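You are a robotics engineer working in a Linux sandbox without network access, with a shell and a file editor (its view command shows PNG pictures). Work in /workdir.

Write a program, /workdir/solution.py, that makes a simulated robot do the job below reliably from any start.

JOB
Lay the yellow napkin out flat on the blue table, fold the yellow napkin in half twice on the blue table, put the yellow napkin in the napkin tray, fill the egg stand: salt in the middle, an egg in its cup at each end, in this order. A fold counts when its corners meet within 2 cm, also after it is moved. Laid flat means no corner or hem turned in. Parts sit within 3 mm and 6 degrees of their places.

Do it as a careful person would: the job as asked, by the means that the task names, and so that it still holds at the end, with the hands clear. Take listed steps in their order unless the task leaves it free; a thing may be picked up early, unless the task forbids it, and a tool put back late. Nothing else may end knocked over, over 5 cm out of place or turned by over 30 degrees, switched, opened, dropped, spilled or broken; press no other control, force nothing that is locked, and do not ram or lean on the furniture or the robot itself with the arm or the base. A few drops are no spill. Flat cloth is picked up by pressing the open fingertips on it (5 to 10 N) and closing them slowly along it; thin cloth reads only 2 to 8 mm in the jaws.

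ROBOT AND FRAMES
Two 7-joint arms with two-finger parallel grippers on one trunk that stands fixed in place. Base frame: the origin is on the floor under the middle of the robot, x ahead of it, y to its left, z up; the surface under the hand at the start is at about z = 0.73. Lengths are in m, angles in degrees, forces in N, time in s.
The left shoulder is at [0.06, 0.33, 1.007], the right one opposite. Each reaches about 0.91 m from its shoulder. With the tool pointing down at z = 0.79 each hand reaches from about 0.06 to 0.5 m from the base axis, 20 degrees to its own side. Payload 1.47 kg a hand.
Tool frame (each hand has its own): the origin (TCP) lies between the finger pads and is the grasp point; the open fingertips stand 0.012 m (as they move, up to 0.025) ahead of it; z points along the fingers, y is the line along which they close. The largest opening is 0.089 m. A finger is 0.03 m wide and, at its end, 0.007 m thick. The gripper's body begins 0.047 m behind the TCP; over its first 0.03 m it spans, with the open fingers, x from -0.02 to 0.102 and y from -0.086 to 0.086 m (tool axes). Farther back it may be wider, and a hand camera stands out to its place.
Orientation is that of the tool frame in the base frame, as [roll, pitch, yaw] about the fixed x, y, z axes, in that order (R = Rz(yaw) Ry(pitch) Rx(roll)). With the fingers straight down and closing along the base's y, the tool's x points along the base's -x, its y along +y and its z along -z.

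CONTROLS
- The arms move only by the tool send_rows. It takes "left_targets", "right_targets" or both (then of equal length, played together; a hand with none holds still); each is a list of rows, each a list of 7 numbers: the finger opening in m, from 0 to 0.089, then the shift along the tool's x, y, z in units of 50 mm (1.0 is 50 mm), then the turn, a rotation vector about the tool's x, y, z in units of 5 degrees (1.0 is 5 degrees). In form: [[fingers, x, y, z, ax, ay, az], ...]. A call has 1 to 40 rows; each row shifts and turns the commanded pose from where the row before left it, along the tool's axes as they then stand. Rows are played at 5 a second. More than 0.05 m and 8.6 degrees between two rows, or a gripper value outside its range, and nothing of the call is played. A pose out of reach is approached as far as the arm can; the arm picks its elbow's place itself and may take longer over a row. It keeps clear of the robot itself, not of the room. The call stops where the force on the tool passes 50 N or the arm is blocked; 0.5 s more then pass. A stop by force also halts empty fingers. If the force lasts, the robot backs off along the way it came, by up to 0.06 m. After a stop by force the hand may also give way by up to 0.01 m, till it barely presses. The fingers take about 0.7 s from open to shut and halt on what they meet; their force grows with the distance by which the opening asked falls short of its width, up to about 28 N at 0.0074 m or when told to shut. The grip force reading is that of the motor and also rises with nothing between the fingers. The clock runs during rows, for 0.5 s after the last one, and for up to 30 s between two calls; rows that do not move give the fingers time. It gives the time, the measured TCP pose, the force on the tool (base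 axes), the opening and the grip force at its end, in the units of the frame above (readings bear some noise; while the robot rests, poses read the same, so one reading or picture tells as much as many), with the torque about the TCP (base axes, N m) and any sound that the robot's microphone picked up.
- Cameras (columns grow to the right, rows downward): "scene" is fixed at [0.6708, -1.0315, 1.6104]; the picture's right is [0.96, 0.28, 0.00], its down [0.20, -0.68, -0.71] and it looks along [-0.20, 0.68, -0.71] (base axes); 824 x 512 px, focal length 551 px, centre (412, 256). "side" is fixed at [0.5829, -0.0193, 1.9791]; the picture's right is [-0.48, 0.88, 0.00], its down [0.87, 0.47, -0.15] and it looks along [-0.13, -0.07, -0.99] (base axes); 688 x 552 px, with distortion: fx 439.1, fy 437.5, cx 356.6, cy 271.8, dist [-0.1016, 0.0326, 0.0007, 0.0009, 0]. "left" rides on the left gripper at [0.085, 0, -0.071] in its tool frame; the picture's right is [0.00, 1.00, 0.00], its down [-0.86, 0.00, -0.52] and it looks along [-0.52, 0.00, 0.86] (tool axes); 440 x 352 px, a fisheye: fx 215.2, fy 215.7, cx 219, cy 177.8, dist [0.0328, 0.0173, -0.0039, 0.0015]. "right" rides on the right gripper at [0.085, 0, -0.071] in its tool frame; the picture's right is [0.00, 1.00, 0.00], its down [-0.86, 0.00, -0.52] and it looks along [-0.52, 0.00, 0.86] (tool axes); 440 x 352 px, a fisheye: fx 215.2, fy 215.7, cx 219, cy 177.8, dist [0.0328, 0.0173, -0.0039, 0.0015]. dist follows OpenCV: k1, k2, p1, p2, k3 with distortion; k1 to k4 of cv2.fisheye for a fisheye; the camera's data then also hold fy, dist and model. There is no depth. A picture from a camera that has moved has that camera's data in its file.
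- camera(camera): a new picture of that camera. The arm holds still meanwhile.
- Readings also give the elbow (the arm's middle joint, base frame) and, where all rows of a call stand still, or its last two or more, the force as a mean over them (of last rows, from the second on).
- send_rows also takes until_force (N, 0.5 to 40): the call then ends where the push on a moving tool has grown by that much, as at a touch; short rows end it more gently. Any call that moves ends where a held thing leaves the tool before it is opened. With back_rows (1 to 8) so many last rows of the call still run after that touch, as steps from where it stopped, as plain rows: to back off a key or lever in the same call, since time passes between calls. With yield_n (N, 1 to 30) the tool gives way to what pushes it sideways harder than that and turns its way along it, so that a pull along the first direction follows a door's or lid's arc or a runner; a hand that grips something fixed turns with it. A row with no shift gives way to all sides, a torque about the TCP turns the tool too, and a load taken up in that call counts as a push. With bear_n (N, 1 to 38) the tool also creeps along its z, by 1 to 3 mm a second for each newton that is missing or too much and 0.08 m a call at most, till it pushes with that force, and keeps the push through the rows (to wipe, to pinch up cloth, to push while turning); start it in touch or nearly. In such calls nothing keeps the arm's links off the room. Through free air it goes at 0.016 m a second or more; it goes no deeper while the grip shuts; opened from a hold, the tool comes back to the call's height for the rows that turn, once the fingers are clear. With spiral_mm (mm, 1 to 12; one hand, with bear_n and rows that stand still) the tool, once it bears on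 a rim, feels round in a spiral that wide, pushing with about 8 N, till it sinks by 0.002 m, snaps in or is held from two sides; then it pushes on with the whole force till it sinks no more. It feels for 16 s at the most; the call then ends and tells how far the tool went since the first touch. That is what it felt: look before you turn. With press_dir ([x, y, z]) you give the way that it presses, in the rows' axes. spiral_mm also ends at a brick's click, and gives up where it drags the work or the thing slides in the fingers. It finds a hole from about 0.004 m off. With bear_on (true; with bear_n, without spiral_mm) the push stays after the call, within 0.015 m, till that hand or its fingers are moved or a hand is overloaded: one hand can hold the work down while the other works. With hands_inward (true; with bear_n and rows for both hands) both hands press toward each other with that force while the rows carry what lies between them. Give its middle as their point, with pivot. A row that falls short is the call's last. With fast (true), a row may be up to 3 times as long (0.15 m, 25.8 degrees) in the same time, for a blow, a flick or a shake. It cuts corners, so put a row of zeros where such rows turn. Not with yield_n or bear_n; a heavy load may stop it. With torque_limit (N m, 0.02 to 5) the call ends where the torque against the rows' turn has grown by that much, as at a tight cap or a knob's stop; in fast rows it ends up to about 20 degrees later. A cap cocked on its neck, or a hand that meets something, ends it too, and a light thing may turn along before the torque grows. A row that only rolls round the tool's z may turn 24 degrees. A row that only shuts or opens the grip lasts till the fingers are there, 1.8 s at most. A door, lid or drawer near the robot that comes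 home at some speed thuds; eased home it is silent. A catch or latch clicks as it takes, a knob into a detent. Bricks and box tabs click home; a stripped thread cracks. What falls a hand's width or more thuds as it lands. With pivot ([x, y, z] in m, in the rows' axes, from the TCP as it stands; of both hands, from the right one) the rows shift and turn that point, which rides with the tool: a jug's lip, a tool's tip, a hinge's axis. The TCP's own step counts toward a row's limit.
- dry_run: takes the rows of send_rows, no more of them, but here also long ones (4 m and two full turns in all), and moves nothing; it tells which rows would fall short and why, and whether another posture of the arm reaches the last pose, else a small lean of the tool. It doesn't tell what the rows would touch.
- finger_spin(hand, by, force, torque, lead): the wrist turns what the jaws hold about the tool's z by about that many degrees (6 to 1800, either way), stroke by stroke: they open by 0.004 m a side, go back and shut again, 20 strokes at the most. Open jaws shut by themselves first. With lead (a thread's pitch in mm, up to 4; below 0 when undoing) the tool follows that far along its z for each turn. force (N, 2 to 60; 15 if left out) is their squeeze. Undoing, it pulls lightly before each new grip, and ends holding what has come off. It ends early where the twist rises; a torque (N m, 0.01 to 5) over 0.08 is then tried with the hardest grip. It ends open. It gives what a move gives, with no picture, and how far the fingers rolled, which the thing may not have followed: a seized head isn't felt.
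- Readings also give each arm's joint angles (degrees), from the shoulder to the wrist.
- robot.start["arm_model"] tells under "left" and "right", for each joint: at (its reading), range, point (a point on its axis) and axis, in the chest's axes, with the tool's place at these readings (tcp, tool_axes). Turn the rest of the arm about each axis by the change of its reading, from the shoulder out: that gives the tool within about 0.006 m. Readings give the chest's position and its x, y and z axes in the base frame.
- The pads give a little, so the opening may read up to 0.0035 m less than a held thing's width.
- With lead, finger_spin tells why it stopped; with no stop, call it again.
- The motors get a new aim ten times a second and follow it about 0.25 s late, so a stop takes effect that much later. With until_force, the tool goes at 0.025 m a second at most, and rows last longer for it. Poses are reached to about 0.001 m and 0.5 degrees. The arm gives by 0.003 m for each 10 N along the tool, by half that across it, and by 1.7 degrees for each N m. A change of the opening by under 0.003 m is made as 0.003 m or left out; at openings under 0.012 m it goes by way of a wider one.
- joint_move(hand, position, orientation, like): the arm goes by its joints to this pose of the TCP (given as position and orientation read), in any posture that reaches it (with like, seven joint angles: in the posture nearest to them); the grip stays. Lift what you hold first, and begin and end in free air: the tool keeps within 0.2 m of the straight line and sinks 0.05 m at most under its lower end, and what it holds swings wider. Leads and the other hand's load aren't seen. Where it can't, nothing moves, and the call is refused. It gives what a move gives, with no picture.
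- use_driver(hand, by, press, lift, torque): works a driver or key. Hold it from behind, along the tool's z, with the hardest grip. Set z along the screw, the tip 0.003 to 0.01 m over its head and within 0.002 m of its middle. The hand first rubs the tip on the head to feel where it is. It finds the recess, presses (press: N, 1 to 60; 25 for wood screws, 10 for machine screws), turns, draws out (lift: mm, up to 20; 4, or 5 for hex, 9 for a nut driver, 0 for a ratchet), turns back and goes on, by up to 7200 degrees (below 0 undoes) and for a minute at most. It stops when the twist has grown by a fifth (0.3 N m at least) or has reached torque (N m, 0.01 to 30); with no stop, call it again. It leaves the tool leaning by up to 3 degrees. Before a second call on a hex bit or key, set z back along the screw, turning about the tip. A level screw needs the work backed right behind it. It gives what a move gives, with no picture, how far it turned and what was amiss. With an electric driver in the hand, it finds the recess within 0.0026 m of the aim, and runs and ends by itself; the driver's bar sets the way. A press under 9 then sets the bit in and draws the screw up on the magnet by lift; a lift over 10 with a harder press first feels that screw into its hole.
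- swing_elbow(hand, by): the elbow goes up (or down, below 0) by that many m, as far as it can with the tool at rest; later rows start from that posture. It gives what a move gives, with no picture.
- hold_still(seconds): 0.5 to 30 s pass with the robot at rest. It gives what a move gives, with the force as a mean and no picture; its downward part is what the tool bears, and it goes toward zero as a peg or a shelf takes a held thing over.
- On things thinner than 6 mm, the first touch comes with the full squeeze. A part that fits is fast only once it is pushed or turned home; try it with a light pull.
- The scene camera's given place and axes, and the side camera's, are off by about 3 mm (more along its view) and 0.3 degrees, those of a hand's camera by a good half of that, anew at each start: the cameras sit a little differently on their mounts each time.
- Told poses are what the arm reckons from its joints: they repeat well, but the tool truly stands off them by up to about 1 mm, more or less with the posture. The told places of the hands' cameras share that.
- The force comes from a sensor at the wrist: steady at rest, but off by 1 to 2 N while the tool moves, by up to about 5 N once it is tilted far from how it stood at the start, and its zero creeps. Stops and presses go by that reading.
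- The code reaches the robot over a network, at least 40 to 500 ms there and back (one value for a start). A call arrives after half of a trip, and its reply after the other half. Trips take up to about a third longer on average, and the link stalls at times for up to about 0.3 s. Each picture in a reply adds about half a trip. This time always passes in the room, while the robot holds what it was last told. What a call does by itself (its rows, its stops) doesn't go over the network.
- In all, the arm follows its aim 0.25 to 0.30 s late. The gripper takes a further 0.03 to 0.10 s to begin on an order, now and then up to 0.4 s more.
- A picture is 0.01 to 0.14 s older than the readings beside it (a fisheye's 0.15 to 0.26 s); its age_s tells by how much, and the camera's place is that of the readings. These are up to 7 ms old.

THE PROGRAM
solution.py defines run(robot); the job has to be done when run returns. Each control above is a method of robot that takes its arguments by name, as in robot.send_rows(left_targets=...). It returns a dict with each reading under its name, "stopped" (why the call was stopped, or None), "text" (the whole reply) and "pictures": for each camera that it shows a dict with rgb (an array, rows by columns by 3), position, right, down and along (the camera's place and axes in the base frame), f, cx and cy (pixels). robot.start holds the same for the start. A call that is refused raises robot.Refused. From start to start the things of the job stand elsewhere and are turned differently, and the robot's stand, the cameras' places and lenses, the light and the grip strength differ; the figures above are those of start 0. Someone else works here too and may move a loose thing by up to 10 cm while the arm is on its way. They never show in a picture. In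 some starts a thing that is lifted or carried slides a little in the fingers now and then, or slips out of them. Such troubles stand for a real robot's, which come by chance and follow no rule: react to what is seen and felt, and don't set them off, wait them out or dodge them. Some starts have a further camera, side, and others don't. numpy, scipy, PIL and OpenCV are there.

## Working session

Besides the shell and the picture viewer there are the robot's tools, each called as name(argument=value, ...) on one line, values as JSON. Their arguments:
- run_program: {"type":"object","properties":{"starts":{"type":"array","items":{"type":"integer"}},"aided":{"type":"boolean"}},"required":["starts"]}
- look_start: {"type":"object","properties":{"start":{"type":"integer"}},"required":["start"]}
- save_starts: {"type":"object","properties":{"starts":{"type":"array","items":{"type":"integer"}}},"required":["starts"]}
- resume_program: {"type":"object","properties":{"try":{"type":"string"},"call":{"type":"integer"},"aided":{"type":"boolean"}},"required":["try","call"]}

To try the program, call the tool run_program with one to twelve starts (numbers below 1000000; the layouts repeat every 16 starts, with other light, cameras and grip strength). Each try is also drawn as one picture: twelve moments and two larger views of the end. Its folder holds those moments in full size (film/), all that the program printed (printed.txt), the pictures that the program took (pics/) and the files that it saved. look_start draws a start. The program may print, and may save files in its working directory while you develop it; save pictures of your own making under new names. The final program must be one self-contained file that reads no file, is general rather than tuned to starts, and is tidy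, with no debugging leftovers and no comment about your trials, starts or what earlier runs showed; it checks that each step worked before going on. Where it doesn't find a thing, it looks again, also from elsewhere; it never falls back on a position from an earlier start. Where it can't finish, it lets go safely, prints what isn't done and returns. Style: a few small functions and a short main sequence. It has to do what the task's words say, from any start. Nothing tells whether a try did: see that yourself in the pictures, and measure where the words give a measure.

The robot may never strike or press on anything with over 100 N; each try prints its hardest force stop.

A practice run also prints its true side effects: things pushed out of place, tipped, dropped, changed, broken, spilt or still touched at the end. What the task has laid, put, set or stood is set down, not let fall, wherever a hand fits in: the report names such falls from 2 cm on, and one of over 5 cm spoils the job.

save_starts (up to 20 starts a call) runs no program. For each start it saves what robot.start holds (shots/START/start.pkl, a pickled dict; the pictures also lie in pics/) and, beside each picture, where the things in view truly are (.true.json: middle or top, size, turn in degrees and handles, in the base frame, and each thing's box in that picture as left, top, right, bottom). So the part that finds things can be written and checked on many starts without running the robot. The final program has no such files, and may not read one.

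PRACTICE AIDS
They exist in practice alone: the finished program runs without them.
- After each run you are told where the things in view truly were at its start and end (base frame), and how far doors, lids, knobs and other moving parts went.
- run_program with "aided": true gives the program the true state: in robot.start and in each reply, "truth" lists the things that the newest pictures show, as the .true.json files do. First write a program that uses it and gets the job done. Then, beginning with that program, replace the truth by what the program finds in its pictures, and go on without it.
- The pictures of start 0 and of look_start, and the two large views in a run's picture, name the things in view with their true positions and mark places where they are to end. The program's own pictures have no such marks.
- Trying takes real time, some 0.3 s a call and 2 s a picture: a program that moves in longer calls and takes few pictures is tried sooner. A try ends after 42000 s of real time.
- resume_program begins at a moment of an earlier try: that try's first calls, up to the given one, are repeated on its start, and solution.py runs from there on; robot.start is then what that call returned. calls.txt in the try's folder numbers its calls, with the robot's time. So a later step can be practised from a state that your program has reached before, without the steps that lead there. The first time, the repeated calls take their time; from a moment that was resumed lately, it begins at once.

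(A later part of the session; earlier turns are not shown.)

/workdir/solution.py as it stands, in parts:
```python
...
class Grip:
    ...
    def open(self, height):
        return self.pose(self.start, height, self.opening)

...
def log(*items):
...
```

run_program(starts=[160,161,162,163,165,166,167,169,170,172,174,175], aided=true)

```text
start 160: the program ran to its end; ended at 722 s after 435 calls; force stops 7, the hardest at 56 N; side effects: none; picture: runs/059_start160/film.png
truly, at the start (base frame, m): yellow napkin middle [0.49, -0.239, 0.754], its own corners [[0.557, -0.243, 0.731], [0.499, -0.328, 0.733], [0.45, -0.306, 0.731], [0.51, -0.154, 0.731]], 19% lying open; blue table top [0.551, -0.215, 0.73], turned -90.0 degrees; tray top [0.43, -0.536, 0.736], turned -84.0 degrees; egg cup middle [0.474, 0.206, 0.753], turned -118.0 degrees; boiled egg middle [0.346, 0.148, 0.762], turned -98.0 degrees; egg cup middle [0.442, -0.053, 0.753], turned 177.0 degrees; boiled egg middle [0.454, 0.088, 0.758], turned -89.0 degrees; salt shaker middle [0.361, -0.059, 0.76], turned 162.0 degrees; pulp egg holder middle [0.341, 0.111, 0.74], turned -98.0 degrees; egg stand middle [0.565, 0.12, 0.74], turned -90.0 degrees; napkin tray middle [0.43, -0.536, 0.744], turned -84.0 degrees
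truly, at the end (base frame, m): yellow napkin middle [0.465, -0.19, 0.731], its own corners [[0.634, -0.356, 0.731], [0.301, -0.357, 0.731], [0.302, -0.022, 0.731], [0.622, -0.04, 0.753]], 97% lying open; blue table top [0.551, -0.215, 0.73], turned -90.0 degrees; tray top [0.72, -0.499, 0.736], turned -93.0 degrees; egg cup middle [0.474, 0.206, 0.753], turned -118.0 degrees; boiled egg middle [0.346, 0.148, 0.762], turned -98.0 degrees; egg cup middle [0.661, 0.06, 0.753], turned -169.0 degrees; boiled egg middle [0.454, 0.088, 0.758], turned -89.0 degrees; salt shaker middle [0.39, 0.23, 0.76], turned 133.0 degrees; pulp egg holder middle [0.341, 0.111, 0.74], turned -98.0 degrees; egg stand middle [0.565, 0.12, 0.74], turned -90.0 degrees
truly, parts that move: radio tuning knob turns from 0 (shut) to 270 (open) degrees: 0 at the start, 0 to 0 on the way, 0 at the end; radio volume knob turns from 0 (shut) to 270 (open) degrees: 0 at the start, 0 to 0 on the way, 0 at the end; terrace window handle turns from 0 (shut) to 90 (open) degrees: 0 at the start, 0 to 0 on the way, 0 at the end; coaster drawer slides from 0 (shut) to 328 (open) mm: 0 at the start, 0 to 0 on the way, 0 at the end

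start 161: the program ran to its end; ended at 641 s after 421 calls; force stops 0; side effects: none; picture: runs/059_start161/film.png
truly, at the start (base frame, m): yellow napkin middle [0.66, -0.182, 0.751], its own corners [[0.703, -0.204, 0.731], [0.646, -0.265, 0.731], [0.611, -0.209, 0.768], [0.715, -0.07, 0.731]], 21% lying open; blue table top [0.651, -0.165, 0.73], turned -90.0 degrees; tray top [0.56, -0.497, 0.736], turned -75.0 degrees; egg cup middle [0.543, 0.257, 0.753], turned 40.0 degrees; boiled egg middle [0.379, 0.292, 0.75], turned -137.0 degrees; egg cup middle [0.585, 0.114, 0.753], turned -8.0 degrees; boiled egg middle [0.453, 0.145, 0.762], turned -89.0 degrees; salt shaker middle [0.634, 0.031, 0.76], turned 63.0 degrees; pulp egg holder middle [0.453, 0.182, 0.74], turned -89.0 degrees; egg stand middle [0.665, 0.17, 0.74], turned -90.0 degrees; napkin tray middle [0.56, -0.497, 0.744], turned -75.0 degrees
truly, at the end (base frame, m): yellow napkin middle [0.5, -0.123, 0.734], its own corners [[0.42, -0.274, 0.734], [0.424, -0.286, 0.731], [0.421, 0.04, 0.731], [0.425, 0.038, 0.735]], 48% lying open; blue table top [0.651, -0.165, 0.73], turned -90.0 degrees; tray top [0.56, -0.497, 0.736], turned -75.0 degrees; egg cup middle [0.543, 0.257, 0.753], turned 40.0 degrees; boiled egg middle [0.379, 0.292, 0.75], turned -137.0 degrees; egg cup middle [0.585, 0.114, 0.753], turned -8.0 degrees; boiled egg middle [0.453, 0.145, 0.762], turned -89.0 degrees; salt shaker middle [0.534, 0.177, 0.76], turned 77.0 degrees; pulp egg holder middle [0.453, 0.182, 0.74], turned -89.0 degrees; egg stand middle [0.665, 0.17, 0.74], turned -90.0 degrees
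truly, parts that move: terrace window handle turns from 0 (shut) to 90 (open) degrees: 0 at the start, 0 to 0 on the way, 0 at the end; radio tuning knob turns from 0 (shut) to 270 (open) degrees: 0 at the start, 0 to 0 on the way, 0 at the end; radio volume knob turns from 0 (shut) to 270 (open) degrees: 0 at the start, 0 to 0 on the way, 0 at the end; coaster drawer slides from 0 (shut) to 328 (open) mm: 0 at the start, 0 to 0 on the way, 0 at the end

start 162: the program ran to its end; ended at 537 s after 401 calls; force stops 0; side effects: none; picture: runs/059_start162/film.png
truly, at the start (base frame, m): yellow napkin middle [0.553, -0.116, 0.75], its own corners [[0.618, -0.109, 0.731], [0.605, -0.201, 0.731], [0.535, -0.185, 0.731], [0.562, -0.022, 0.731]], 18% lying open; blue table top [0.601, -0.115, 0.73], turned -90.0 degrees; tray top [0.604, -0.388, 0.736], turned -91.0 degrees; egg cup middle [0.508, 0.334, 0.753], turned 92.0 degrees; boiled egg middle [0.319, 0.29, 0.758], turned 144.0 degrees; egg cup middle [0.511, 0.165, 0.753], turned 174.0 degrees; boiled egg middle [0.382, -0.007, 0.758], turned -58.0 degrees; salt shaker middle [0.348, 0.071, 0.76], turned -87.0 degrees; egg stand middle [0.615, 0.22, 0.74], turned -90.0 degrees; radio tuning knob middle [0.649, 0.631, 0.956], turned to 0.0 degrees (shut 0.0, open 270.0); pulp egg holder middle [0.4, 0.22, 0.74], turned -90.0 degrees; radio volume knob middle [0.649, 0.678, 0.956], turned to 0.0 degrees (shut 0.0, open 270.0); napkin tray middle [0.604, -0.388, 0.744], turned -91.0 degrees; radio middle [0.7, 0.73, 0.996], turned -90.0 degrees; coaster drawer middle [0.51, 0.675, 0.775], slid to 0.0 (shut 0.0, open 0.328)
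truly, at the end (base frame, m): yellow napkin middle [0.436, -0.088, 0.732], its own corners [[0.344, -0.251, 0.731], [0.362, -0.247, 0.733], [0.368, 0.076, 0.733], [0.367, 0.084, 0.732]], 51% lying open; blue table top [0.601, -0.115, 0.73], turned -90.0 degrees; tray top [0.604, -0.388, 0.736], turned -91.0 degrees; egg cup middle [0.508, 0.334, 0.753], turned 92.0 degrees; boiled egg middle [0.319, 0.29, 0.758], turned 144.0 degrees; egg cup middle [0.511, 0.165, 0.753], turned 174.0 degrees; boiled egg middle [0.401, 0.182, 0.762], turned -58.0 degrees; salt shaker middle [0.492, 0.252, 0.76], turned -102.0 degrees; pulp egg holder middle [0.4, 0.22, 0.74], turned -90.0 degrees; egg stand middle [0.615, 0.22, 0.74], turned -90.0 degrees
truly, parts that move: radio tuning knob turns from 0 (shut) to 270 (open) degrees: 0 at the start, 0 to 0 on the way, 0 at the end; radio volume knob turns from 0 (shut) to 270 (open) degrees: 0 at the start, 0 to 0 on the way, 0 at the end; coaster drawer slides from 0 (shut) to 328 (open) mm: 0 at the start, 0 to 0 on the way, 0 at the end; terrace window handle turns from 0 (shut) to 90 (open) degrees: 0 at the start, 0 to 0 on the way, 0 at the end

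start 163: the program ran to its end; ended at 640 s after 400 calls; force stops 0; side effects: none; picture: runs/059_start163/film.png
truly, at the start (base frame, m): yellow napkin middle [0.527, -0.235, 0.749], its own corners [[0.6, -0.24, 0.731], [0.586, -0.324, 0.734], [0.511, -0.295, 0.731], [0.529, -0.136, 0.731]], 23% lying open; blue table top [0.601, -0.215, 0.73], turned -90.0 degrees; tray top [0.605, -0.518, 0.736], turned -95.0 degrees; egg cup middle [0.522, 0.104, 0.753], turned -3.0 degrees; boiled egg middle [0.345, 0.152, 0.758], turned 54.0 degrees; egg cup middle [0.594, -0.033, 0.753], turned 9.0 degrees; boiled egg middle [0.422, -0.063, 0.758], turned -116.0 degrees; salt shaker middle [0.435, 0.258, 0.76], turned 151.0 degrees; pulp egg holder middle [0.4, 0.12, 0.74], turned -90.0 degrees; egg stand middle [0.615, 0.12, 0.74], turned -90.0 degrees; napkin tray middle [0.605, -0.518, 0.744], turned -95.0 degrees
truly, at the end (base frame, m): yellow napkin middle [0.515, -0.177, 0.732], its own corners [[0.678, -0.011, 0.742], [0.353, -0.01, 0.731], [0.35, -0.34, 0.742], [0.679, -0.339, 0.741]], 97% lying open; blue table top [0.601, -0.215, 0.73], turned -90.0 degrees; tray top [0.605, -0.518, 0.736], turned -95.0 degrees; egg cup middle [0.522, 0.104, 0.753], turned -3.0 degrees; boiled egg middle [0.345, 0.152, 0.758], turned 54.0 degrees; egg cup middle [0.499, 0.187, 0.753], turned 24.0 degrees; boiled egg middle [0.4, 0.083, 0.762], turned -117.0 degrees; salt shaker middle [0.435, 0.258, 0.76], turned 151.0 degrees; pulp egg holder middle [0.4, 0.12, 0.74], turned -90.0 degrees; egg stand middle [0.615, 0.12, 0.74], turned -90.0 degrees
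truly, parts that move: radio tuning knob turns from 0 (shut) to 270 (open) degrees: 0 at the start, 0 to 0 on the way, 0 at the end; terrace window handle turns from 0 (shut) to 90 (open) degrees: 0 at the start, 0 to 0 on the way, 0 at the end; radio volume knob turns from 0 (shut) to 270 (open) degrees: 0 at the start, 0 to 0 on the way, 0 at the end; coaster drawer slides from 0 (shut) to 328 (open) mm: 0 at the start, 0 to 0 on the way, 0 at the end

start 165: the program ran to its end; ended at 645 s after 438 calls; force stops 0; side effects: none; picture: runs/059_start165/film.png
truly, at the start (base frame, m): yellow napkin middle [0.441, -0.096, 0.751], its own corners [[0.516, -0.093, 0.731], [0.486, -0.186, 0.731], [0.426, -0.164, 0.731], [0.433, 0.031, 0.731]], 21% lying open; blue table top [0.551, -0.115, 0.73], turned -90.0 degrees; tray top [0.452, -0.367, 0.736], turned -117.0 degrees; egg cup middle [0.428, 0.334, 0.753], turned -98.0 degrees; boiled egg middle [0.327, 0.326, 0.758], turned 25.0 degrees; egg cup middle [0.352, 0.102, 0.753], turned 173.0 degrees; boiled egg middle [0.328, 0.242, 0.75], turned -71.0 degrees; salt shaker middle [0.49, 0.053, 0.76], turned 147.0 degrees; pulp egg holder middle [0.419, 0.221, 0.74], turned -97.0 degrees; egg stand middle [0.565, 0.22, 0.74], turned -90.0 degrees; napkin tray middle [0.452, -0.367, 0.744], turned -117.0 degrees
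truly, at the end (base frame, m): yellow napkin middle [0.528, -0.061, 0.736], its own corners [[0.751, -0.119, 0.734], [0.45, -0.029, 0.733], [0.304, -0.068, 0.733], [0.501, -0.076, 0.741]], 40% lying open; blue table top [0.551, -0.115, 0.73], turned -90.0 degrees; tray top [0.452, -0.367, 0.736], turned -117.0 degrees; egg cup middle [0.428, 0.334, 0.753], turned -98.0 degrees; boiled egg middle [0.327, 0.326, 0.758], turned 25.0 degrees; egg cup middle [0.666, 0.188, 0.753], turned 173.0 degrees; boiled egg middle [0.328, 0.242, 0.75], turned -71.0 degrees; salt shaker middle [0.665, 0.278, 0.76], turned 146.0 degrees; pulp egg holder middle [0.421, 0.235, 0.74], turned -101.0 degrees; egg stand middle [0.565, 0.22, 0.74], turned -90.0 degrees
truly, parts that move: radio tuning knob turns from 0 (shut) to 270 (open) degrees: 0 at the start, 0 to 0 on the way, 0 at the end; radio volume knob turns from 0 (shut) to 270 (open) degrees: 0 at the start, 0 to 0 on the way, 0 at the end; coaster drawer slides from 0 (shut) to 328 (open) mm: 0 at the start, 0 to 0 on the way, 0 at the end

start 166: the program ran to its end; ended at 549 s after 426 calls; force stops 0; side effects: none; picture: runs/059_start166/film.png
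truly, at the start (base frame, m): yellow napkin middle [0.556, -0.181, 0.75], its own corners [[0.624, -0.173, 0.731], [0.601, -0.263, 0.732], [0.532, -0.254, 0.731], [0.546, -0.066, 0.731]], 20% lying open; blue table top [0.651, -0.165, 0.73], turned -90.0 degrees; tray top [0.561, -0.405, 0.736], turned -103.0 degrees; egg cup middle [0.574, 0.233, 0.753], turned 139.0 degrees; boiled egg middle [0.41, 0.282, 0.758], turned 96.0 degrees; egg cup middle [0.478, -0.049, 0.753], turned -149.0 degrees; boiled egg middle [0.414, 0.047, 0.758], turned 69.0 degrees; salt shaker middle [0.477, 0.06, 0.76], turned 47.0 degrees; pulp egg holder middle [0.45, 0.17, 0.74], turned -90.0 degrees; egg stand middle [0.665, 0.17, 0.74], turned -90.0 degrees; napkin tray middle [0.561, -0.405, 0.744], turned -103.0 degrees
truly, at the end (base frame, m): yellow napkin middle [0.474, -0.101, 0.733], its own corners [[0.395, -0.263, 0.731], [0.408, -0.26, 0.732], [0.415, 0.057, 0.74], [0.398, 0.064, 0.731]], 48% lying open; blue table top [0.651, -0.165, 0.73], turned -90.0 degrees; tray top [0.561, -0.405, 0.736], turned -103.0 degrees; egg cup middle [0.574, 0.233, 0.753], turned 139.0 degrees; boiled egg middle [0.41, 0.282, 0.758], turned 96.0 degrees; egg cup middle [0.51, 0.289, 0.753], turned 166.0 degrees; boiled egg middle [0.451, 0.134, 0.762], turned 39.0 degrees; salt shaker middle [0.549, 0.157, 0.76], turned 32.0 degrees; pulp egg holder middle [0.45, 0.17, 0.74], turned -90.0 degrees; egg stand middle [0.665, 0.17, 0.74], turned -90.0 degrees; napkin tray middle [0.561, -0.405, 0.744], turned -103.0 degrees
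truly, parts that move: terrace window handle turns from 0 (shut) to 90 (open) degrees: 0 at the start, 0 to 0 on the way, 0 at the end; radio tuning knob turns from 0 (shut) to 270 (open) degrees: 0 at the start, 0 to 0 on the way, 0 at the end; radio volume knob turns from 0 (shut) to 270 (open) degrees: 0 at the start, 0 to 0 on the way, 0 at the end; coaster drawer slides from 0 (shut) to 328 (open) mm: 0 at the start, 0 to 0 on the way, 0 at the end

start 167: the program ran to its end; ended at 681 s after 389 calls; force stops 0; side effects: none; picture: runs/059_start167/film.png
truly, at the start (base frame, m): yellow napkin middle [0.61, -0.187, 0.752], its own corners [[0.663, -0.22, 0.731], [0.599, -0.284, 0.731], [0.578, -0.206, 0.731], [0.649, -0.074, 0.731]], 19% lying open; blue table top [0.651, -0.165, 0.73], turned -90.0 degrees; tray top [0.677, -0.481, 0.736], turned -117.0 degrees; egg cup middle [0.484, 0.292, 0.753], turned 33.0 degrees; boiled egg middle [0.376, 0.256, 0.758], turned -129.0 degrees; egg cup middle [0.562, 0.012, 0.753], turned -1.0 degrees; boiled egg middle [0.43, 0.025, 0.758], turned 55.0 degrees; salt shaker middle [0.579, 0.206, 0.76], turned 4.0 degrees; pulp egg holder middle [0.45, 0.17, 0.74], turned -90.0 degrees; egg stand middle [0.665, 0.17, 0.74], turned -90.0 degrees
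truly, at the end (base frame, m): yellow napkin middle [0.56, -0.122, 0.731], its own corners [[0.722, -0.289, 0.74], [0.396, -0.283, 0.731], [0.393, 0.045, 0.731], [0.716, 0.036, 0.743]], 99% lying open; blue table top [0.651, -0.165, 0.73], turned -90.0 degrees; tray top [0.677, -0.481, 0.736], turned -117.0 degrees; egg cup middle [0.484, 0.292, 0.753], turned 33.0 degrees; boiled egg middle [0.376, 0.256, 0.758], turned -129.0 degrees; egg cup middle [0.546, 0.139, 0.753], turned 59.0 degrees; boiled egg middle [0.452, 0.132, 0.762], turned 56.0 degrees; salt shaker middle [0.579, 0.206, 0.76], turned 4.0 degrees; pulp egg holder middle [0.45, 0.17, 0.74], turned -90.0 degrees; egg stand middle [0.668, 0.183, 0.74], turned -85.0 degrees
truly, parts that move: terrace window handle turns from 0 (shut) to 90 (open) degrees: 0 at the start, 0 to 0 on the way, 0 at the end; radio tuning knob turns from 0 (shut) to 270 (open) degrees: 0 at the start, 0 to 0 on the way, 0 at the end; radio volume knob turns from 0 (shut) to 270 (open) degrees: 0 at the start, 0 to 0 on the way, 0 at the end; coaster drawer slides from 0 (shut) to 328 (open) mm: 0 at the start, 0 to 0 on the way, 0 at the end

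start 169: the program ran to its end; ended at 555 s after 364 calls; force stops 0; side effects: none; picture: runs/059_start169/film.png
truly, at the start (base frame, m): yellow napkin middle [0.486, -0.138, 0.75], its own corners [[0.554, -0.137, 0.731], [0.532, -0.216, 0.733], [0.44, -0.202, 0.731], [0.505, -0.026, 0.731]], 22% lying open; blue table top [0.601, -0.115, 0.73], turned -90.0 degrees; tray top [0.574, -0.366, 0.736], turned -89.0 degrees; egg cup middle [0.488, 0.297, 0.753], turned 72.0 degrees; boiled egg middle [0.393, 0.354, 0.758], turned -148.0 degrees; egg cup middle [0.494, 0.21, 0.753], turned -99.0 degrees; boiled egg middle [0.383, 0.188, 0.762], turned -90.0 degrees; salt shaker middle [0.476, 0.026, 0.76], turned 126.0 degrees; pulp egg holder middle [0.383, 0.225, 0.74], turned -90.0 degrees; egg stand middle [0.615, 0.22, 0.74], turned -90.0 degrees; napkin tray middle [0.574, -0.366, 0.744], turned -89.0 degrees; radio tuning knob middle [0.649, 0.631, 0.956], turned to 0.0 degrees (shut 0.0, open 270.0); radio volume knob middle [0.649, 0.678, 0.956], turned to 0.0 degrees (shut 0.0, open 270.0)
truly, at the end (base frame, m): yellow napkin middle [0.446, -0.048, 0.733], its own corners [[0.364, 0.118, 0.739], [0.382, -0.214, 0.744], [0.387, -0.216, 0.733], [0.374, 0.106, 0.748]], 49% lying open; blue table top [0.601, -0.115, 0.73], turned -90.0 degrees; tray top [0.574, -0.366, 0.736], turned -89.0 degrees; egg cup middle [0.488, 0.297, 0.753], turned 72.0 degrees; boiled egg middle [0.393, 0.354, 0.758], turned -148.0 degrees; egg cup middle [0.494, 0.21, 0.753], turned -99.0 degrees; boiled egg middle [0.383, 0.188, 0.762], turned -90.0 degrees; salt shaker middle [0.54, 0.342, 0.76], turned 65.0 degrees; pulp egg holder middle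 [0.383, 0.225, 0.74], turned -90.0 degrees; egg stand middle [0.615, 0.22, 0.74], turned -90.0 degrees; napkin tray middle [0.574, -0.366, 0.744], turned -89.0 degrees
truly, parts that move: radio tuning knob turns from 0 (shut) to 270 (open) degrees: 0 at the start, 0 to 0 on the way, 0 at the end; radio volume knob turns from 0 (shut) to 270 (open) degrees: 0 at the start, 0 to 0 on the way, 0 at the end; terrace window handle turns from 0 (shut) to 90 (open) degrees: 0 at the start, 0 to 0 on the way, 0 at the end; coaster drawer slides from 0 (shut) to 328 (open) mm: 0 at the start, 0 to 0 on the way, 0 at the end

start 170: the program ran to its end; ended at 630 s after 448 calls; force stops 0; side effects: none; picture: runs/059_start170/film.png
truly, at the start (base frame, m): yellow napkin middle [0.613, -0.121, 0.754], its own corners [[0.644, -0.15, 0.731], [0.582, -0.214, 0.731], [0.576, -0.161, 0.757], [0.643, 0.006, 0.732]], 17% lying open; blue table top [0.651, -0.165, 0.73], turned -90.0 degrees; tray top [0.63, -0.507, 0.736], turned -95.0 degrees; egg cup middle [0.584, 0.235, 0.753], turned -3.0 degrees; boiled egg middle [0.5, 0.274, 0.758], turned -174.0 degrees; egg cup middle [0.589, 0.133, 0.753], turned 89.0 degrees; boiled egg middle [0.442, 0.044, 0.762], turned -106.0 degrees; salt shaker middle [0.464, 0.184, 0.76], turned -172.0 degrees; pulp egg holder middle [0.453, 0.08, 0.74], turned -106.0 degrees; egg stand middle [0.665, 0.17, 0.74], turned -90.0 degrees
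truly, at the end (base frame, m): yellow napkin middle [0.563, -0.182, 0.732], its own corners [[0.398, -0.014, 0.74], [0.407, -0.344, 0.742], [0.717, -0.35, 0.732], [0.723, -0.019, 0.744]], 97% lying open; blue table top [0.651, -0.165, 0.73], turned -90.0 degrees; tray top [0.63, -0.507, 0.736], turned -95.0 degrees; egg cup middle [0.584, 0.235, 0.753], turned -3.0 degrees; boiled egg middle [0.5, 0.274, 0.758], turned -174.0 degrees; egg cup middle [0.589, 0.133, 0.753], turned 89.0 degrees; boiled egg middle [0.445, 0.049, 0.762], turned -104.0 degrees; salt shaker middle [0.464, 0.184, 0.76], turned -172.0 degrees; pulp egg holder middle [0.454, 0.086, 0.74], turned -103.0 degrees; egg stand middle [0.665, 0.17, 0.74], turned -90.0 degrees
truly, parts that move: terrace window handle turns from 0 (shut) to 90 (open) degrees: 0 at the start, 0 to 0 on the way, 0 at the end; radio tuning knob turns from 0 (shut) to 270 (open) degrees: 0 at the start, 0 to 0 on the way, 0 at the end; radio volume knob turns from 0 (shut) to 270 (open) degrees: 0 at the start, 0 to 0 on the way, 0 at the end; coaster drawer slides from 0 (shut) to 328 (open) mm: 0 at the start, 0 to 0 on the way, 0 at the end

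start 172: the program ran to its end; ended at 596 s after 422 calls; force stops 0; side effects: none; picture: runs/059_start172/film.png
truly, at the start (base frame, m): yellow napkin middle [0.696, -0.058, 0.748], its own corners [[0.765, -0.05, 0.731], [0.751, -0.138, 0.738], [0.677, -0.128, 0.738], [0.694, 0.047, 0.731]], 20% lying open; blue table top [0.701, -0.065, 0.73], turned -90.0 degrees; tray top [0.678, -0.331, 0.736], turned -109.0 degrees; egg cup middle [0.597, 0.397, 0.753], turned 177.0 degrees; boiled egg middle [0.516, 0.381, 0.758], turned -133.0 degrees; egg cup middle [0.755, 0.12, 0.753], turned 128.0 degrees; boiled egg middle [0.442, 0.225, 0.758], turned -25.0 degrees; salt shaker middle [0.603, 0.241, 0.76], turned 26.0 degrees; pulp egg holder middle [0.5, 0.27, 0.74], turned -90.0 degrees; egg stand middle [0.715, 0.27, 0.74], turned -90.0 degrees; radio tuning knob middle [0.749, 0.681, 0.956], turned to 0.0 degrees (shut 0.0, open 270.0); napkin tray middle [0.678, -0.331, 0.744], turned -109.0 degrees; radio volume knob middle [0.749, 0.728, 0.956], turned to 0.0 degrees (shut 0.0, open 270.0); coaster drawer middle [0.61, 0.725, 0.775], slid to 0.0 (shut 0.0, open 0.328)
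truly, at the end (base frame, m): yellow napkin middle [0.557, 0.027, 0.734], its own corners [[0.48, 0.186, 0.742], [0.485, -0.138, 0.731], [0.54, -0.119, 0.732], [0.491, 0.174, 0.732]], 47% lying open; blue table top [0.701, -0.065, 0.73], turned -90.0 degrees; tray top [0.678, -0.331, 0.736], turned -109.0 degrees; egg cup middle [0.597, 0.397, 0.753], turned 177.0 degrees; boiled egg middle [0.516, 0.381, 0.758], turned -133.0 degrees; egg cup middle [0.614, 0.316, 0.753], turned 98.0 degrees; boiled egg middle [0.442, 0.225, 0.758], turned -25.0 degrees; salt shaker middle [0.603, 0.241, 0.76], turned 26.0 degrees; pulp egg holder middle [0.5, 0.27, 0.74], turned -90.0 degrees
truly, parts that move: radio tuning knob turns from 0 (shut) to 270 (open) degrees: 0 at the start, 0 to 0 on the way, 0 at the end; radio volume knob turns from 0 (shut) to 270 (open) degrees: 0 at the start, 0 to 0 on the way, 0 at the end; coaster drawer slides from 0 (shut) to 328 (open) mm: 0 at the start, 0 to 0 on the way, 0 at the end; terrace window handle turns from 0 (shut) to 90 (open) degrees: 0 at the start, 0 to 0 on the way, 0 at the end

start 174: the program ran to its end; ended at 591 s after 398 calls; force stops 0; side effects: none; picture: runs/059_start174/film.png
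truly, at the start (base frame, m): yellow napkin middle [0.603, -0.031, 0.75], its own corners [[0.679, -0.026, 0.731], [0.649, -0.123, 0.732], [0.597, -0.094, 0.731], [0.6, 0.095, 0.736]], 23% lying open; blue table top [0.651, -0.065, 0.73], turned -90.0 degrees; tray top [0.648, -0.396, 0.736], turned -66.0 degrees; egg cup middle [0.545, 0.346, 0.753], turned 40.0 degrees; boiled egg middle [0.435, 0.302, 0.762], turned -79.0 degrees; egg cup middle [0.546, 0.266, 0.753], turned 180.0 degrees; boiled egg middle [0.449, 0.229, 0.762], turned -79.0 degrees; salt shaker middle [0.412, 0.096, 0.76], turned 104.0 degrees; pulp egg holder middle [0.442, 0.266, 0.74], turned -79.0 degrees; egg stand middle [0.665, 0.27, 0.74], turned -90.0 degrees; napkin tray middle [0.648, -0.396, 0.744], turned -66.0 degrees
truly, at the end (base frame, m): yellow napkin middle [0.554, -0.034, 0.732], its own corners [[0.714, -0.2, 0.733], [0.399, -0.185, 0.731], [0.387, 0.124, 0.731], [0.71, 0.116, 0.738]], 93% lying open; blue table top [0.651, -0.065, 0.73], turned -90.0 degrees; tray top [0.648, -0.396, 0.736], turned -66.0 degrees; egg cup middle [0.545, 0.346, 0.753], turned 40.0 degrees; boiled egg middle [0.435, 0.302, 0.762], turned -79.0 degrees; egg cup middle [0.546, 0.266, 0.753], turned 180.0 degrees; boiled egg middle [0.449, 0.229, 0.762], turned -79.0 degrees; salt shaker middle [0.408, 0.387, 0.76], turned 59.0 degrees; pulp egg holder middle [0.442, 0.266, 0.74], turned -79.0 degrees; egg stand middle [0.665, 0.27, 0.74], turned -90.0 degrees
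truly, parts that move: terrace window handle turns from 0 (shut) to 90 (open) degrees: 0 at the start, 0 to 0 on the way, 0 at the end; radio tuning knob turns from 0 (shut) to 270 (open) degrees: 0 at the start, 0 to 0 on the way, 0 at the end; radio volume knob turns from 0 (shut) to 270 (open) degrees: 0 at the start, 0 to 0 on the way, 0 at the end; coaster drawer slides from 0 (shut) to 328 (open) mm: 0 at the start, 0 to 0 on the way, 0 at the end

start 175: the program ran to its end; ended at 561 s after 353 calls; force stops 0; side effects: none; picture: runs/059_start175/film.png
truly, at the start (base frame, m): yellow napkin middle [0.637, -0.146, 0.753], its own corners [[0.696, -0.152, 0.731], [0.639, -0.25, 0.731], [0.569, -0.184, 0.731], [0.654, -0.028, 0.731]], 17% lying open; blue table top [0.651, -0.165, 0.73], turned -90.0 degrees; tray top [0.654, -0.475, 0.736], turned -124.0 degrees; egg cup middle [0.565, 0.18, 0.753], turned -57.0 degrees; boiled egg middle [0.455, 0.262, 0.758], turned 104.0 degrees; egg cup middle [0.595, 0.029, 0.753], turned -93.0 degrees; boiled egg middle [0.465, 0.129, 0.762], turned -76.0 degrees; salt shaker middle [0.451, -0.056, 0.76], turned -99.0 degrees; pulp egg holder middle [0.456, 0.165, 0.74], turned -76.0 degrees; egg stand middle [0.665, 0.17, 0.74], turned -90.0 degrees; napkin tray middle [0.654, -0.475, 0.744], turned -124.0 degrees; radio tuning knob middle [0.699, 0.581, 0.956], turned to 0.0 degrees (shut 0.0, open 270.0); radio volume knob middle [0.699, 0.628, 0.956], turned to 0.0 degrees (shut 0.0, open 270.0)
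truly, at the end (base frame, m): yellow napkin middle [0.486, -0.156, 0.733], its own corners [[0.407, -0.318, 0.731], [0.411, -0.32, 0.733], [0.412, 0.002, 0.732], [0.417, 0.015, 0.731]], 50% lying open; blue table top [0.651, -0.165, 0.73], turned -90.0 degrees; tray top [0.654, -0.475, 0.736], turned -124.0 degrees; egg cup middle [0.564, 0.184, 0.753], turned -53.0 degrees; boiled egg middle [0.455, 0.262, 0.758], turned 104.0 degrees; egg cup middle [0.591, 0.136, 0.752], turned -121.0 degrees; boiled egg middle [0.465, 0.129, 0.762], turned -76.0 degrees; salt shaker middle [0.546, 0.268, 0.76], turned -130.0 degrees; pulp egg holder middle [0.456, 0.165, 0.74], turned -76.0 degrees; egg stand middle [0.665, 0.17, 0.74], turned -90.0 degrees
truly, parts that move: radio tuning knob turns from 0 (shut) to 270 (open) degrees: 0 at the start, 0 to 0 on the way, 0 at the end; radio volume knob turns from 0 (shut) to 270 (open) degrees: 0 at the start, 0 to 0 on the way, 0 at the end; terrace window handle turns from 0 (shut) to 90 (open) degrees: 0 at the start, 0 to 0 on the way, 0 at the end; coaster drawer slides from 0 (shut) to 328 (open) mm: 0 at the start, 0 to 0 on the way, 0 at the end
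```

```bash
cd /workdir
cat > dev/r59.py <<'EOF'
import sys,re,ast,glob,numpy as np,pickle
def own(l): return np.array(ast.literal_eval(re.search(r'own=(\[\[.*?\]\])',l).group(1)))*1000
def nums(l): return [float(x) for x in re.findall(r'-?\d+\.\d+(?:e-?\d+)?',l)][1:]
def U(v): return v/np.linalg.norm(v)
cycles=[]
for d in sorted(sum([glob.glob('runs/%s_start*'%a) for a in sys.argv[1:]],[])):
    L=open(d+'/log.txt').read().split('\n'); cs=[i for i,l in enumerate(L) if ' CYCLE ' in l]
    for n,(a,b) in enumerate(zip(cs,cs[1:]+[len(L)])):
        b=next((i for i in range(a,b) if ' view ' in L[i]),b); w=L[a].split()
        c=dict(d=d.split('start')[1],n=n,var=w[2],how=w[3],t=float(w[0]),reh=[],missed=any('MISSED' in l for l in L[a:b]),lost=any('LOST' in l for l in L[a:b]))
        c['seen']=np.array(nums(L[max(i for i in range(a) if ' corners ' in L[i])])[-8:][:4]).reshape(2,2)*1000
        last=None; R=None
        for l in L[a:b]:
            if 'TRUTH before' in l: c['before']=own(l)
            elif ' pinch ' in l: c['pw']=np.array(nums(l)[-4:])*1000
            elif 'stretched' in l: c['span']=nums(l)[0]*1000; c['hw']=np.array([float(x) for x in re.findall(r'\d\.\d+',l.split('[')[1])])*1000
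            elif 'TRUTH hung' in l: c['hung']=own(l); last='hung'
            elif 'REHEARSE' in l: R=dict(name=l.split()[2],yaw=float(l.split()[3]),exp=np.array(nums(l)[-4:]).reshape(2,2)*1000,T=[],tips=[],seen={}); c['reh'].append(R)
            elif ' corners ' in l and R is not None: R['seen'][len(R['T'])]=None if 'None' in l else np.array(nums(l)[:4]).reshape(2,2)*1000
            elif 'TRUTH stage' in l: R['T'].append(own(l)); last='stage'
            elif l.split()[1:2]==['at']:
                p=np.array(nums(l)).reshape(2,3)*1000
                if last=='hung': c['htips']=p
                else: R['tips'].append(p)
            elif ' tips ' in l: c['tips']=np.array(nums(l)[:6]).reshape(2,3)*1000 if len(nums(l))>=8 else None
            elif 'TRUTH released' in l: c['rel']=own(l)
            elif 'TRUTH away' in l: c['away']=own(l)
        if 'before' in c:
            c['held']=[np.linalg.norm(c['before'][:,:2]-v,axis=1).argmin() for v in c['seen']]
            c['low']=[next(k for k in ((j+1)%4,(j-1)%4) if k not in c['held']) for j in c['held']]
        cycles.append(c)
pickle.dump(cycles,open('v/r59.pkl','wb'))
F=lambda v:''.join('%4.0f'%x for x in v)
for c in sorted(cycles,key=lambda c:(c['var'],c['d'])):
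    s='%s %s %d %-4s'%(c['var'],c['d'],c['n'],c['how'])
    for h,sg in enumerate((1,-1)):
        def fr(q,v):
            a=U((v[0]-v[1])[:2]); return np.array([q[0]*a[1]-q[1]*a[0],sg*(q[:2]@a),q[2]])
        j=c['held'][h]; s+=' | b'+F(fr(c['before'][j]-np.r_[c['seen'][h],731],c['seen']))+' w%4.1f%4.1f'%(c['pw'][h],c['pw'][2+h]) if 'pw' in c else ' | no pinch'
        s+=' hang'+F(fr(c['hung'][j]-c['htips'][h],c['htips'])) if 'hung' in c else ' MISSED'
        s+=' rel'+F(fr(c['rel'][j]-np.r_[c['tips'][h,:2],731],c['tips'])) if 'rel' in c and c.get('tips') is not None else ' '*16
    print(s,'LOST'*c['lost'])
EOF
python3 dev/r59.py 059; grep -l "File " runs/059*/log.txt
```

```text
A 161 0 W    | b  -0   1   6 w 2.4 2.4 hang  -0   9  26                 | b  -0  -0   1 w 3.5 1.9 hang  -1  25  18                 
A 161 2 T    | b  -0   1   0 w 6.1 1.9 hang  -0  10   4 rel -24  11   0 | b  -1  -1   0 w 1.9 1.9 hang  -1   5  11 rel -21  15   0 
A 161 3 W    | b   0   3   0 w 1.9 1.9 hang  -0  18   2                 | b  -1  -5   0 w 3.5 1.9 hang  -1   4   7                 
A 162 2 T    | b  -1   2   4 w 2.0 2.0 hang   1  20   2 rel -20  19   1 | b   1   0   0 w 2.0 2.0 hang   0  17   4 rel -19  16   0 
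A 162 3 W    | b  -3   2   1 w 6.8 2.0 hang   1  16   1                 | b   0  -0   0 w 5.2 2.0 hang  -0  19   2                 
A 163 1 W    | b  -1   1   6 w 2.0 2.0 hang   0  10  14                 | b  -3   1   0 w 2.0 2.0 hang  -6  16  -7                 
A 166 2 W    | b   3   6   0 w 5.3 2.1 hang  -1  24   2                 | b  -4  -1   0 w 2.1 2.1 hang  -8   7  -7                 
A 166 6 W    | b  -1   0   0 w 6.6 2.1 hang  -8   4  -8                 | b  -1   1   0 w 3.8 2.1 hang   0   7  20                 
A 169 3 fold | b   7  -5   7 w 4.4 2.1 hang  -0  15  18 rel -14  16  17 | b  -1   0   0 w 2.1 2.1 hang  -1  16   3 rel -14  18   2 
A 170 2 W    | b   3  -8  14 w 2.4 2.4 hang  -1  -6  12                 | b   1  -1   0 w 2.0 2.0 hang   0  15   5                 
A 174 0 W    | b   0   3   5 w 7.2 2.0 hang  -0  13  14                 | b  -1  -1   0 w 2.0 2.0 hang  -0  18   3                 
A 174 2 T    | b  -1 -10   8 w 2.0 2.0 hang  -0   1  14 rel -27   3   9 | b  -1  -1   0 w 3.6 2.0 hang   0  10  26 rel -16  14  19 
A 174 3 W    | b  -2  -8   9 w 2.0 2.0 hang  -0   7  14                 | b  -3   2  19 w 2.0 2.0 hang   1  18  23                 
B 160 2 W    | b  -5  -4   0 w 2.3 2.3 MISSED                 | b   1   0   0 w 1.7 0.0 MISSED                 
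B 160 3 W    | b  -7  -5   3 w 2.3 2.3 hang -11  16  -5                 | b   2  -0   0 w 1.2 1.2 hang -21   5  -5                 
B 160 4 T    | b  -0   2   4 w 1.7 1.7 MISSED                 | b  -1   4  13 w 0.0 0.0 MISSED                 
B 161 4 T    | b  -2  -1   7 w 0.3 0.0 MISSED                 | b  -1   3   1 w 1.6 1.6 MISSED                 
B 161 5 T    | b  -1  -0   4 w 1.3 1.3 hang -14   8  -2 rel -21   8   0 | b   1   2   0 w 1.9 1.9 hang  -0  19  -0 rel -22  20   0 
B 165 1 T    | b   7   8   0 w 1.6 1.6 MISSED                 | b  -1  -0   0 w 0.8 0.8 MISSED                 
B 165 3 W    | b   1   1   0 w 1.2 1.2 hang  -6-319-278                 | b   1   2   0 w 1.6 1.6 hang  -8   8 -13                 LOST
B 165 4 fold | b   0  -1   0 w 1.2 1.2 hang -31 -12 -23                 | b   1   2   6 w 1.2 1.2 hang  -5   5  -7                 LOST
B 166 0 W    | b  -1   1   0 w 7.3 0.0 MISSED                 | b  -2   1   0 w 0.0 0.0 MISSED                 
B 166 3 T    | b  -3   1   0 w 0.0 0.0 MISSED                 | b  -2   2   7 w 0.0 0.0 MISSED                 
B 166 5 T    | b  -4  -0   0 w 2.1 2.1 hang -11  23  -6 rel -29  27   0 | b  -4  -1   2 w 2.1 1.8 hang  -9  32   1 rel -22  28   0 
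B 166 7 T    | b  -0   1   0 w 1.8 1.8 MISSED                 | b  -3   0   0 w 0.7 0.3 MISSED                 
B 166 9 fold | b  -2  -0   0 w 2.4 1.8 hang  -1  11  -9 rel  -6  10   9 | b  -3   1   0 w 2.1 2.1 hang -25   6   9 rel -11  14   1 
B 167 2 T    | b   1   2   0 w 0.0 0.0 MISSED                 | b  -1   2  10 w 1.6 1.6 MISSED                 
B 169 1 T    | b   5  -6  10 w 1.2 1.2 hang  -6  13  -7 rel   2  14   7 | b  -1   0   0 w 7.1 1.6 hang  -2  17  -7 rel -24  15   0 
B 169 2 W    | b   5  -6   7 w 0.0 0.0 MISSED                 | b  -1   0   0 w 1.6 1.6 MISSED                 
B 170 0 W    | b   4  -8  17 w 1.2 0.0 MISSED                 | b  -1  -3   0 w 1.5 1.5 MISSED                 
B 170 3 T    | b  -0  -0   2 w 0.9 0.3 MISSED                 | b   3   4  14 w 0.0 0.0 MISSED                 
B 170 5 T    | b   1   6   4 w 1.5 1.5 hang   0  22   1                 | b  -1   1  10 w 1.2 1.2 hang -21   7 -12                 LOST
B 172 1 W    | b   2   4   0 w 2.4 1.6 hang  -1   7 -39                 | b  -6  -4   1 w 2.0 1.6 hang -10  13 -10                 
B 172 6 fold | b  -0   2   0 w 1.6 1.6 hang -12  12  -7 rel  -9  11   1 | b  -5  -0  18 w 1.2 1.2 hang  -9  10 -28 rel  35   2   1 
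B 174 4 T    | b  -0   2   7 w 0.0 0.0 MISSED                 | b  -1  -0   0 w 0.0 0.0 MISSED                 
B 174 5 T    | b  -2   3   9 w 1.6 1.6 hang  -0  24   1 rel -18  28   0 | b  -3  -2   0 w 2.0 1.6 hang -15  13 -11 rel -24  15   0 
B 175 1 T    | b  -1  -0   0 w 2.1 2.1 hang -15  17  -1 rel -21  20   2 | b  -1   3   7 w 2.1 2.1 hang   0  18  -3 rel -21  20   0 
B 175 2 W    | b  -1   1   3 w 2.1 2.1 hang -10   8  -6                 | b   0   1   0 w 2.1 2.1 hang  -1  18  -1                 
B 175 4 fold | b   0   3   0 w 0.0 0.0 MISSED                 | b  -5  -1   0 w 2.3 2.1 MISSED                 
C 160 0 W    | b  -4  -1  15 w 0.9 0.9 MISSED                 | b   1   0   2 w 0.0 0.0 MISSED                 
C 160 1 W    | b  -5  -3   9 w 2.3 2.0 MISSED                 | b   1  -0   0 w 1.7 0.0 MISSED                 
C 161 1 T    | b  -1  -0   0 w 0.0 0.0 MISSED                 | b  -1   1   0 w 0.0 0.0 MISSED                 
C 161 6 fold | b  -2  -0   0 w 1.9 1.6 hang -13  18  -5 rel -19  19   4 | b   4   4   0 w 1.9 1.9 hang  -0  19  -2 rel -23   4   3 
C 162 0 W    | b  -0   2   0 w 1.2 0.8 MISSED                 | b  -2  -3   0 w 2.0 2.0 MISSED                 
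C 162 1 W    | b   0   1   0 w 2.0 1.6 hang  -3  10  -8                 | b  -2  -4   0 w 2.0 2.0 hang -11  17  -3                 
C 162 4 T    | b   1   1   0 w 2.0 0.0 MISSED                 | b  -0  -3   0 w 2.0 1.6 MISSED                 
C 162 5 fold | b   1   2   0 w 8.0 1.6 hang  -0  17  -6 rel -18  17   2 | b  -0  -2   0 w 2.0 2.0 hang -13  15 -14 rel -13  19   2 
C 163 0 T    | b  -1   2  10 w 1.6 1.2 hang -12  22   8 rel -22  18   6 | b   0   2   0 w 2.0 2.0 hang  -8  14 -10 rel -25  18   0 
C 163 2 T    | b  -2   1   2 w 1.2 1.2 hang  35-457-298                 | b  -1   3   2 w 1.2 1.2 hang  -1  25   1                 LOST
C 165 0 T    | b   1   2   0 w 7.6 1.6 MISSED                 | b  -0   0   0 w 0.0 0.0 MISSED                 
C 165 2 T    | b   3   4   0 w 1.2 1.2 hang  -9  15  -4 rel -13  15   0 | b  -0  -1   0 w 1.6 1.6 hang -30  -0 -13 rel  29 -20   3 
C 166 1 W    | b   1   3   0 w 1.8 1.8 MISSED                 | b  -3  -1   0 w 7.7 0.0 MISSED                 
C 166 4 T    | b  -3   0   0 w 1.8 1.8 MISSED                 | b  -4  -2   1 w 0.0 0.0 MISSED                 
C 166 8 fold | b   3   4   0 w 2.1 2.1 MISSED                 | b  -3   0   0 w 0.0 0.0 MISSED                 
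C 167 0 W    | b  -2  -2   7 w 0.0 0.0 MISSED                 | b  -1   2   7 w 0.0 0.0 MISSED                 
C 167 1 W    | b  -2  -3  10 w 1.9 1.9 hang -15  12  -1                 | b  -1   0   2 w 1.6 1.6 hang  -6  20  -6                 
C 169 0 T    | b   7  -5   9 w 1.6 1.6 MISSED                 | b  -1   1   0 w 1.2 0.7 MISSED                 
C 170 1 W    | b   8  -9  10 w 0.9 0.9 MISSED                 | b  -0  -1   2 w 4.4 1.5 MISSED                 
C 170 4 T    | b  -0   2   7 w 2.4 2.0 MISSED                 | b   2   3   9 w 1.2 0.9 MISSED                 
C 172 0 W    | b   0   2   3 w 1.6 1.6 MISSED                 | b  -7  -4   1 w 0.0 0.0 MISSED                 
C 172 2 T    | b  -1  -1  12 w 1.6 1.6 MISSED                 | b  -3  -1   0 w 0.0 0.0 MISSED                 
C 172 3 T    | b  -0   1   1 w 1.6 1.6 MISSED                 | b  -4  -1   0 w 0.0 0.0 MISSED                 
C 172 4 T    | b  -1  -0   0 w 2.0 2.0 MISSED                 | b  -4  -0   0 w 0.0 0.0 MISSED                 
C 172 5 T    | b  -4  -3   0 w 2.0 2.0 hang  -8  17  -9 rel -22   4   0 | b  -4  -1   0 w 1.2 1.2 hang -13  15  -2 rel 192-190   0 
C 174 1 T    | b  -5  -9  10 w 0.0 0.0 MISSED                 | b  -1  -1   0 w 1.6 1.6 MISSED                 
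C 174 6 fold | b   2   2   0 w 0.0 0.0 MISSED                 | b  -0  -0   0 w 2.0 2.0 MISSED                 
C 174 7 fold | b  -0   3   0 w 0.8 0.8 MISSED                 | b  -1  -3   0 w 2.0 1.6 MISSED                 
C 174 8 fold | b  -1   2   2 w 0.0 0.0 MISSED                 | b  -1  -3   0 w 2.0 2.0 MISSED                 
C 175 0 T    | b  -1   1   0 w 0.5 0.0 MISSED                 | b  -2   1   9 w 2.1 1.6 MISSED                 
C 175 3 T    | b   1   2   0 w 0.0 0.0 MISSED                 | b  -2  -0   0 w 1.6 1.2 MISSED                 
C 175 5 fold | b   4   4   1 w 2.1 1.6 hang  -2  12  -8 rel -25   8   1 | b  -3  -2   0 w 2.1 2.1 hang  -9  16 -10 rel -21  21   2 
```

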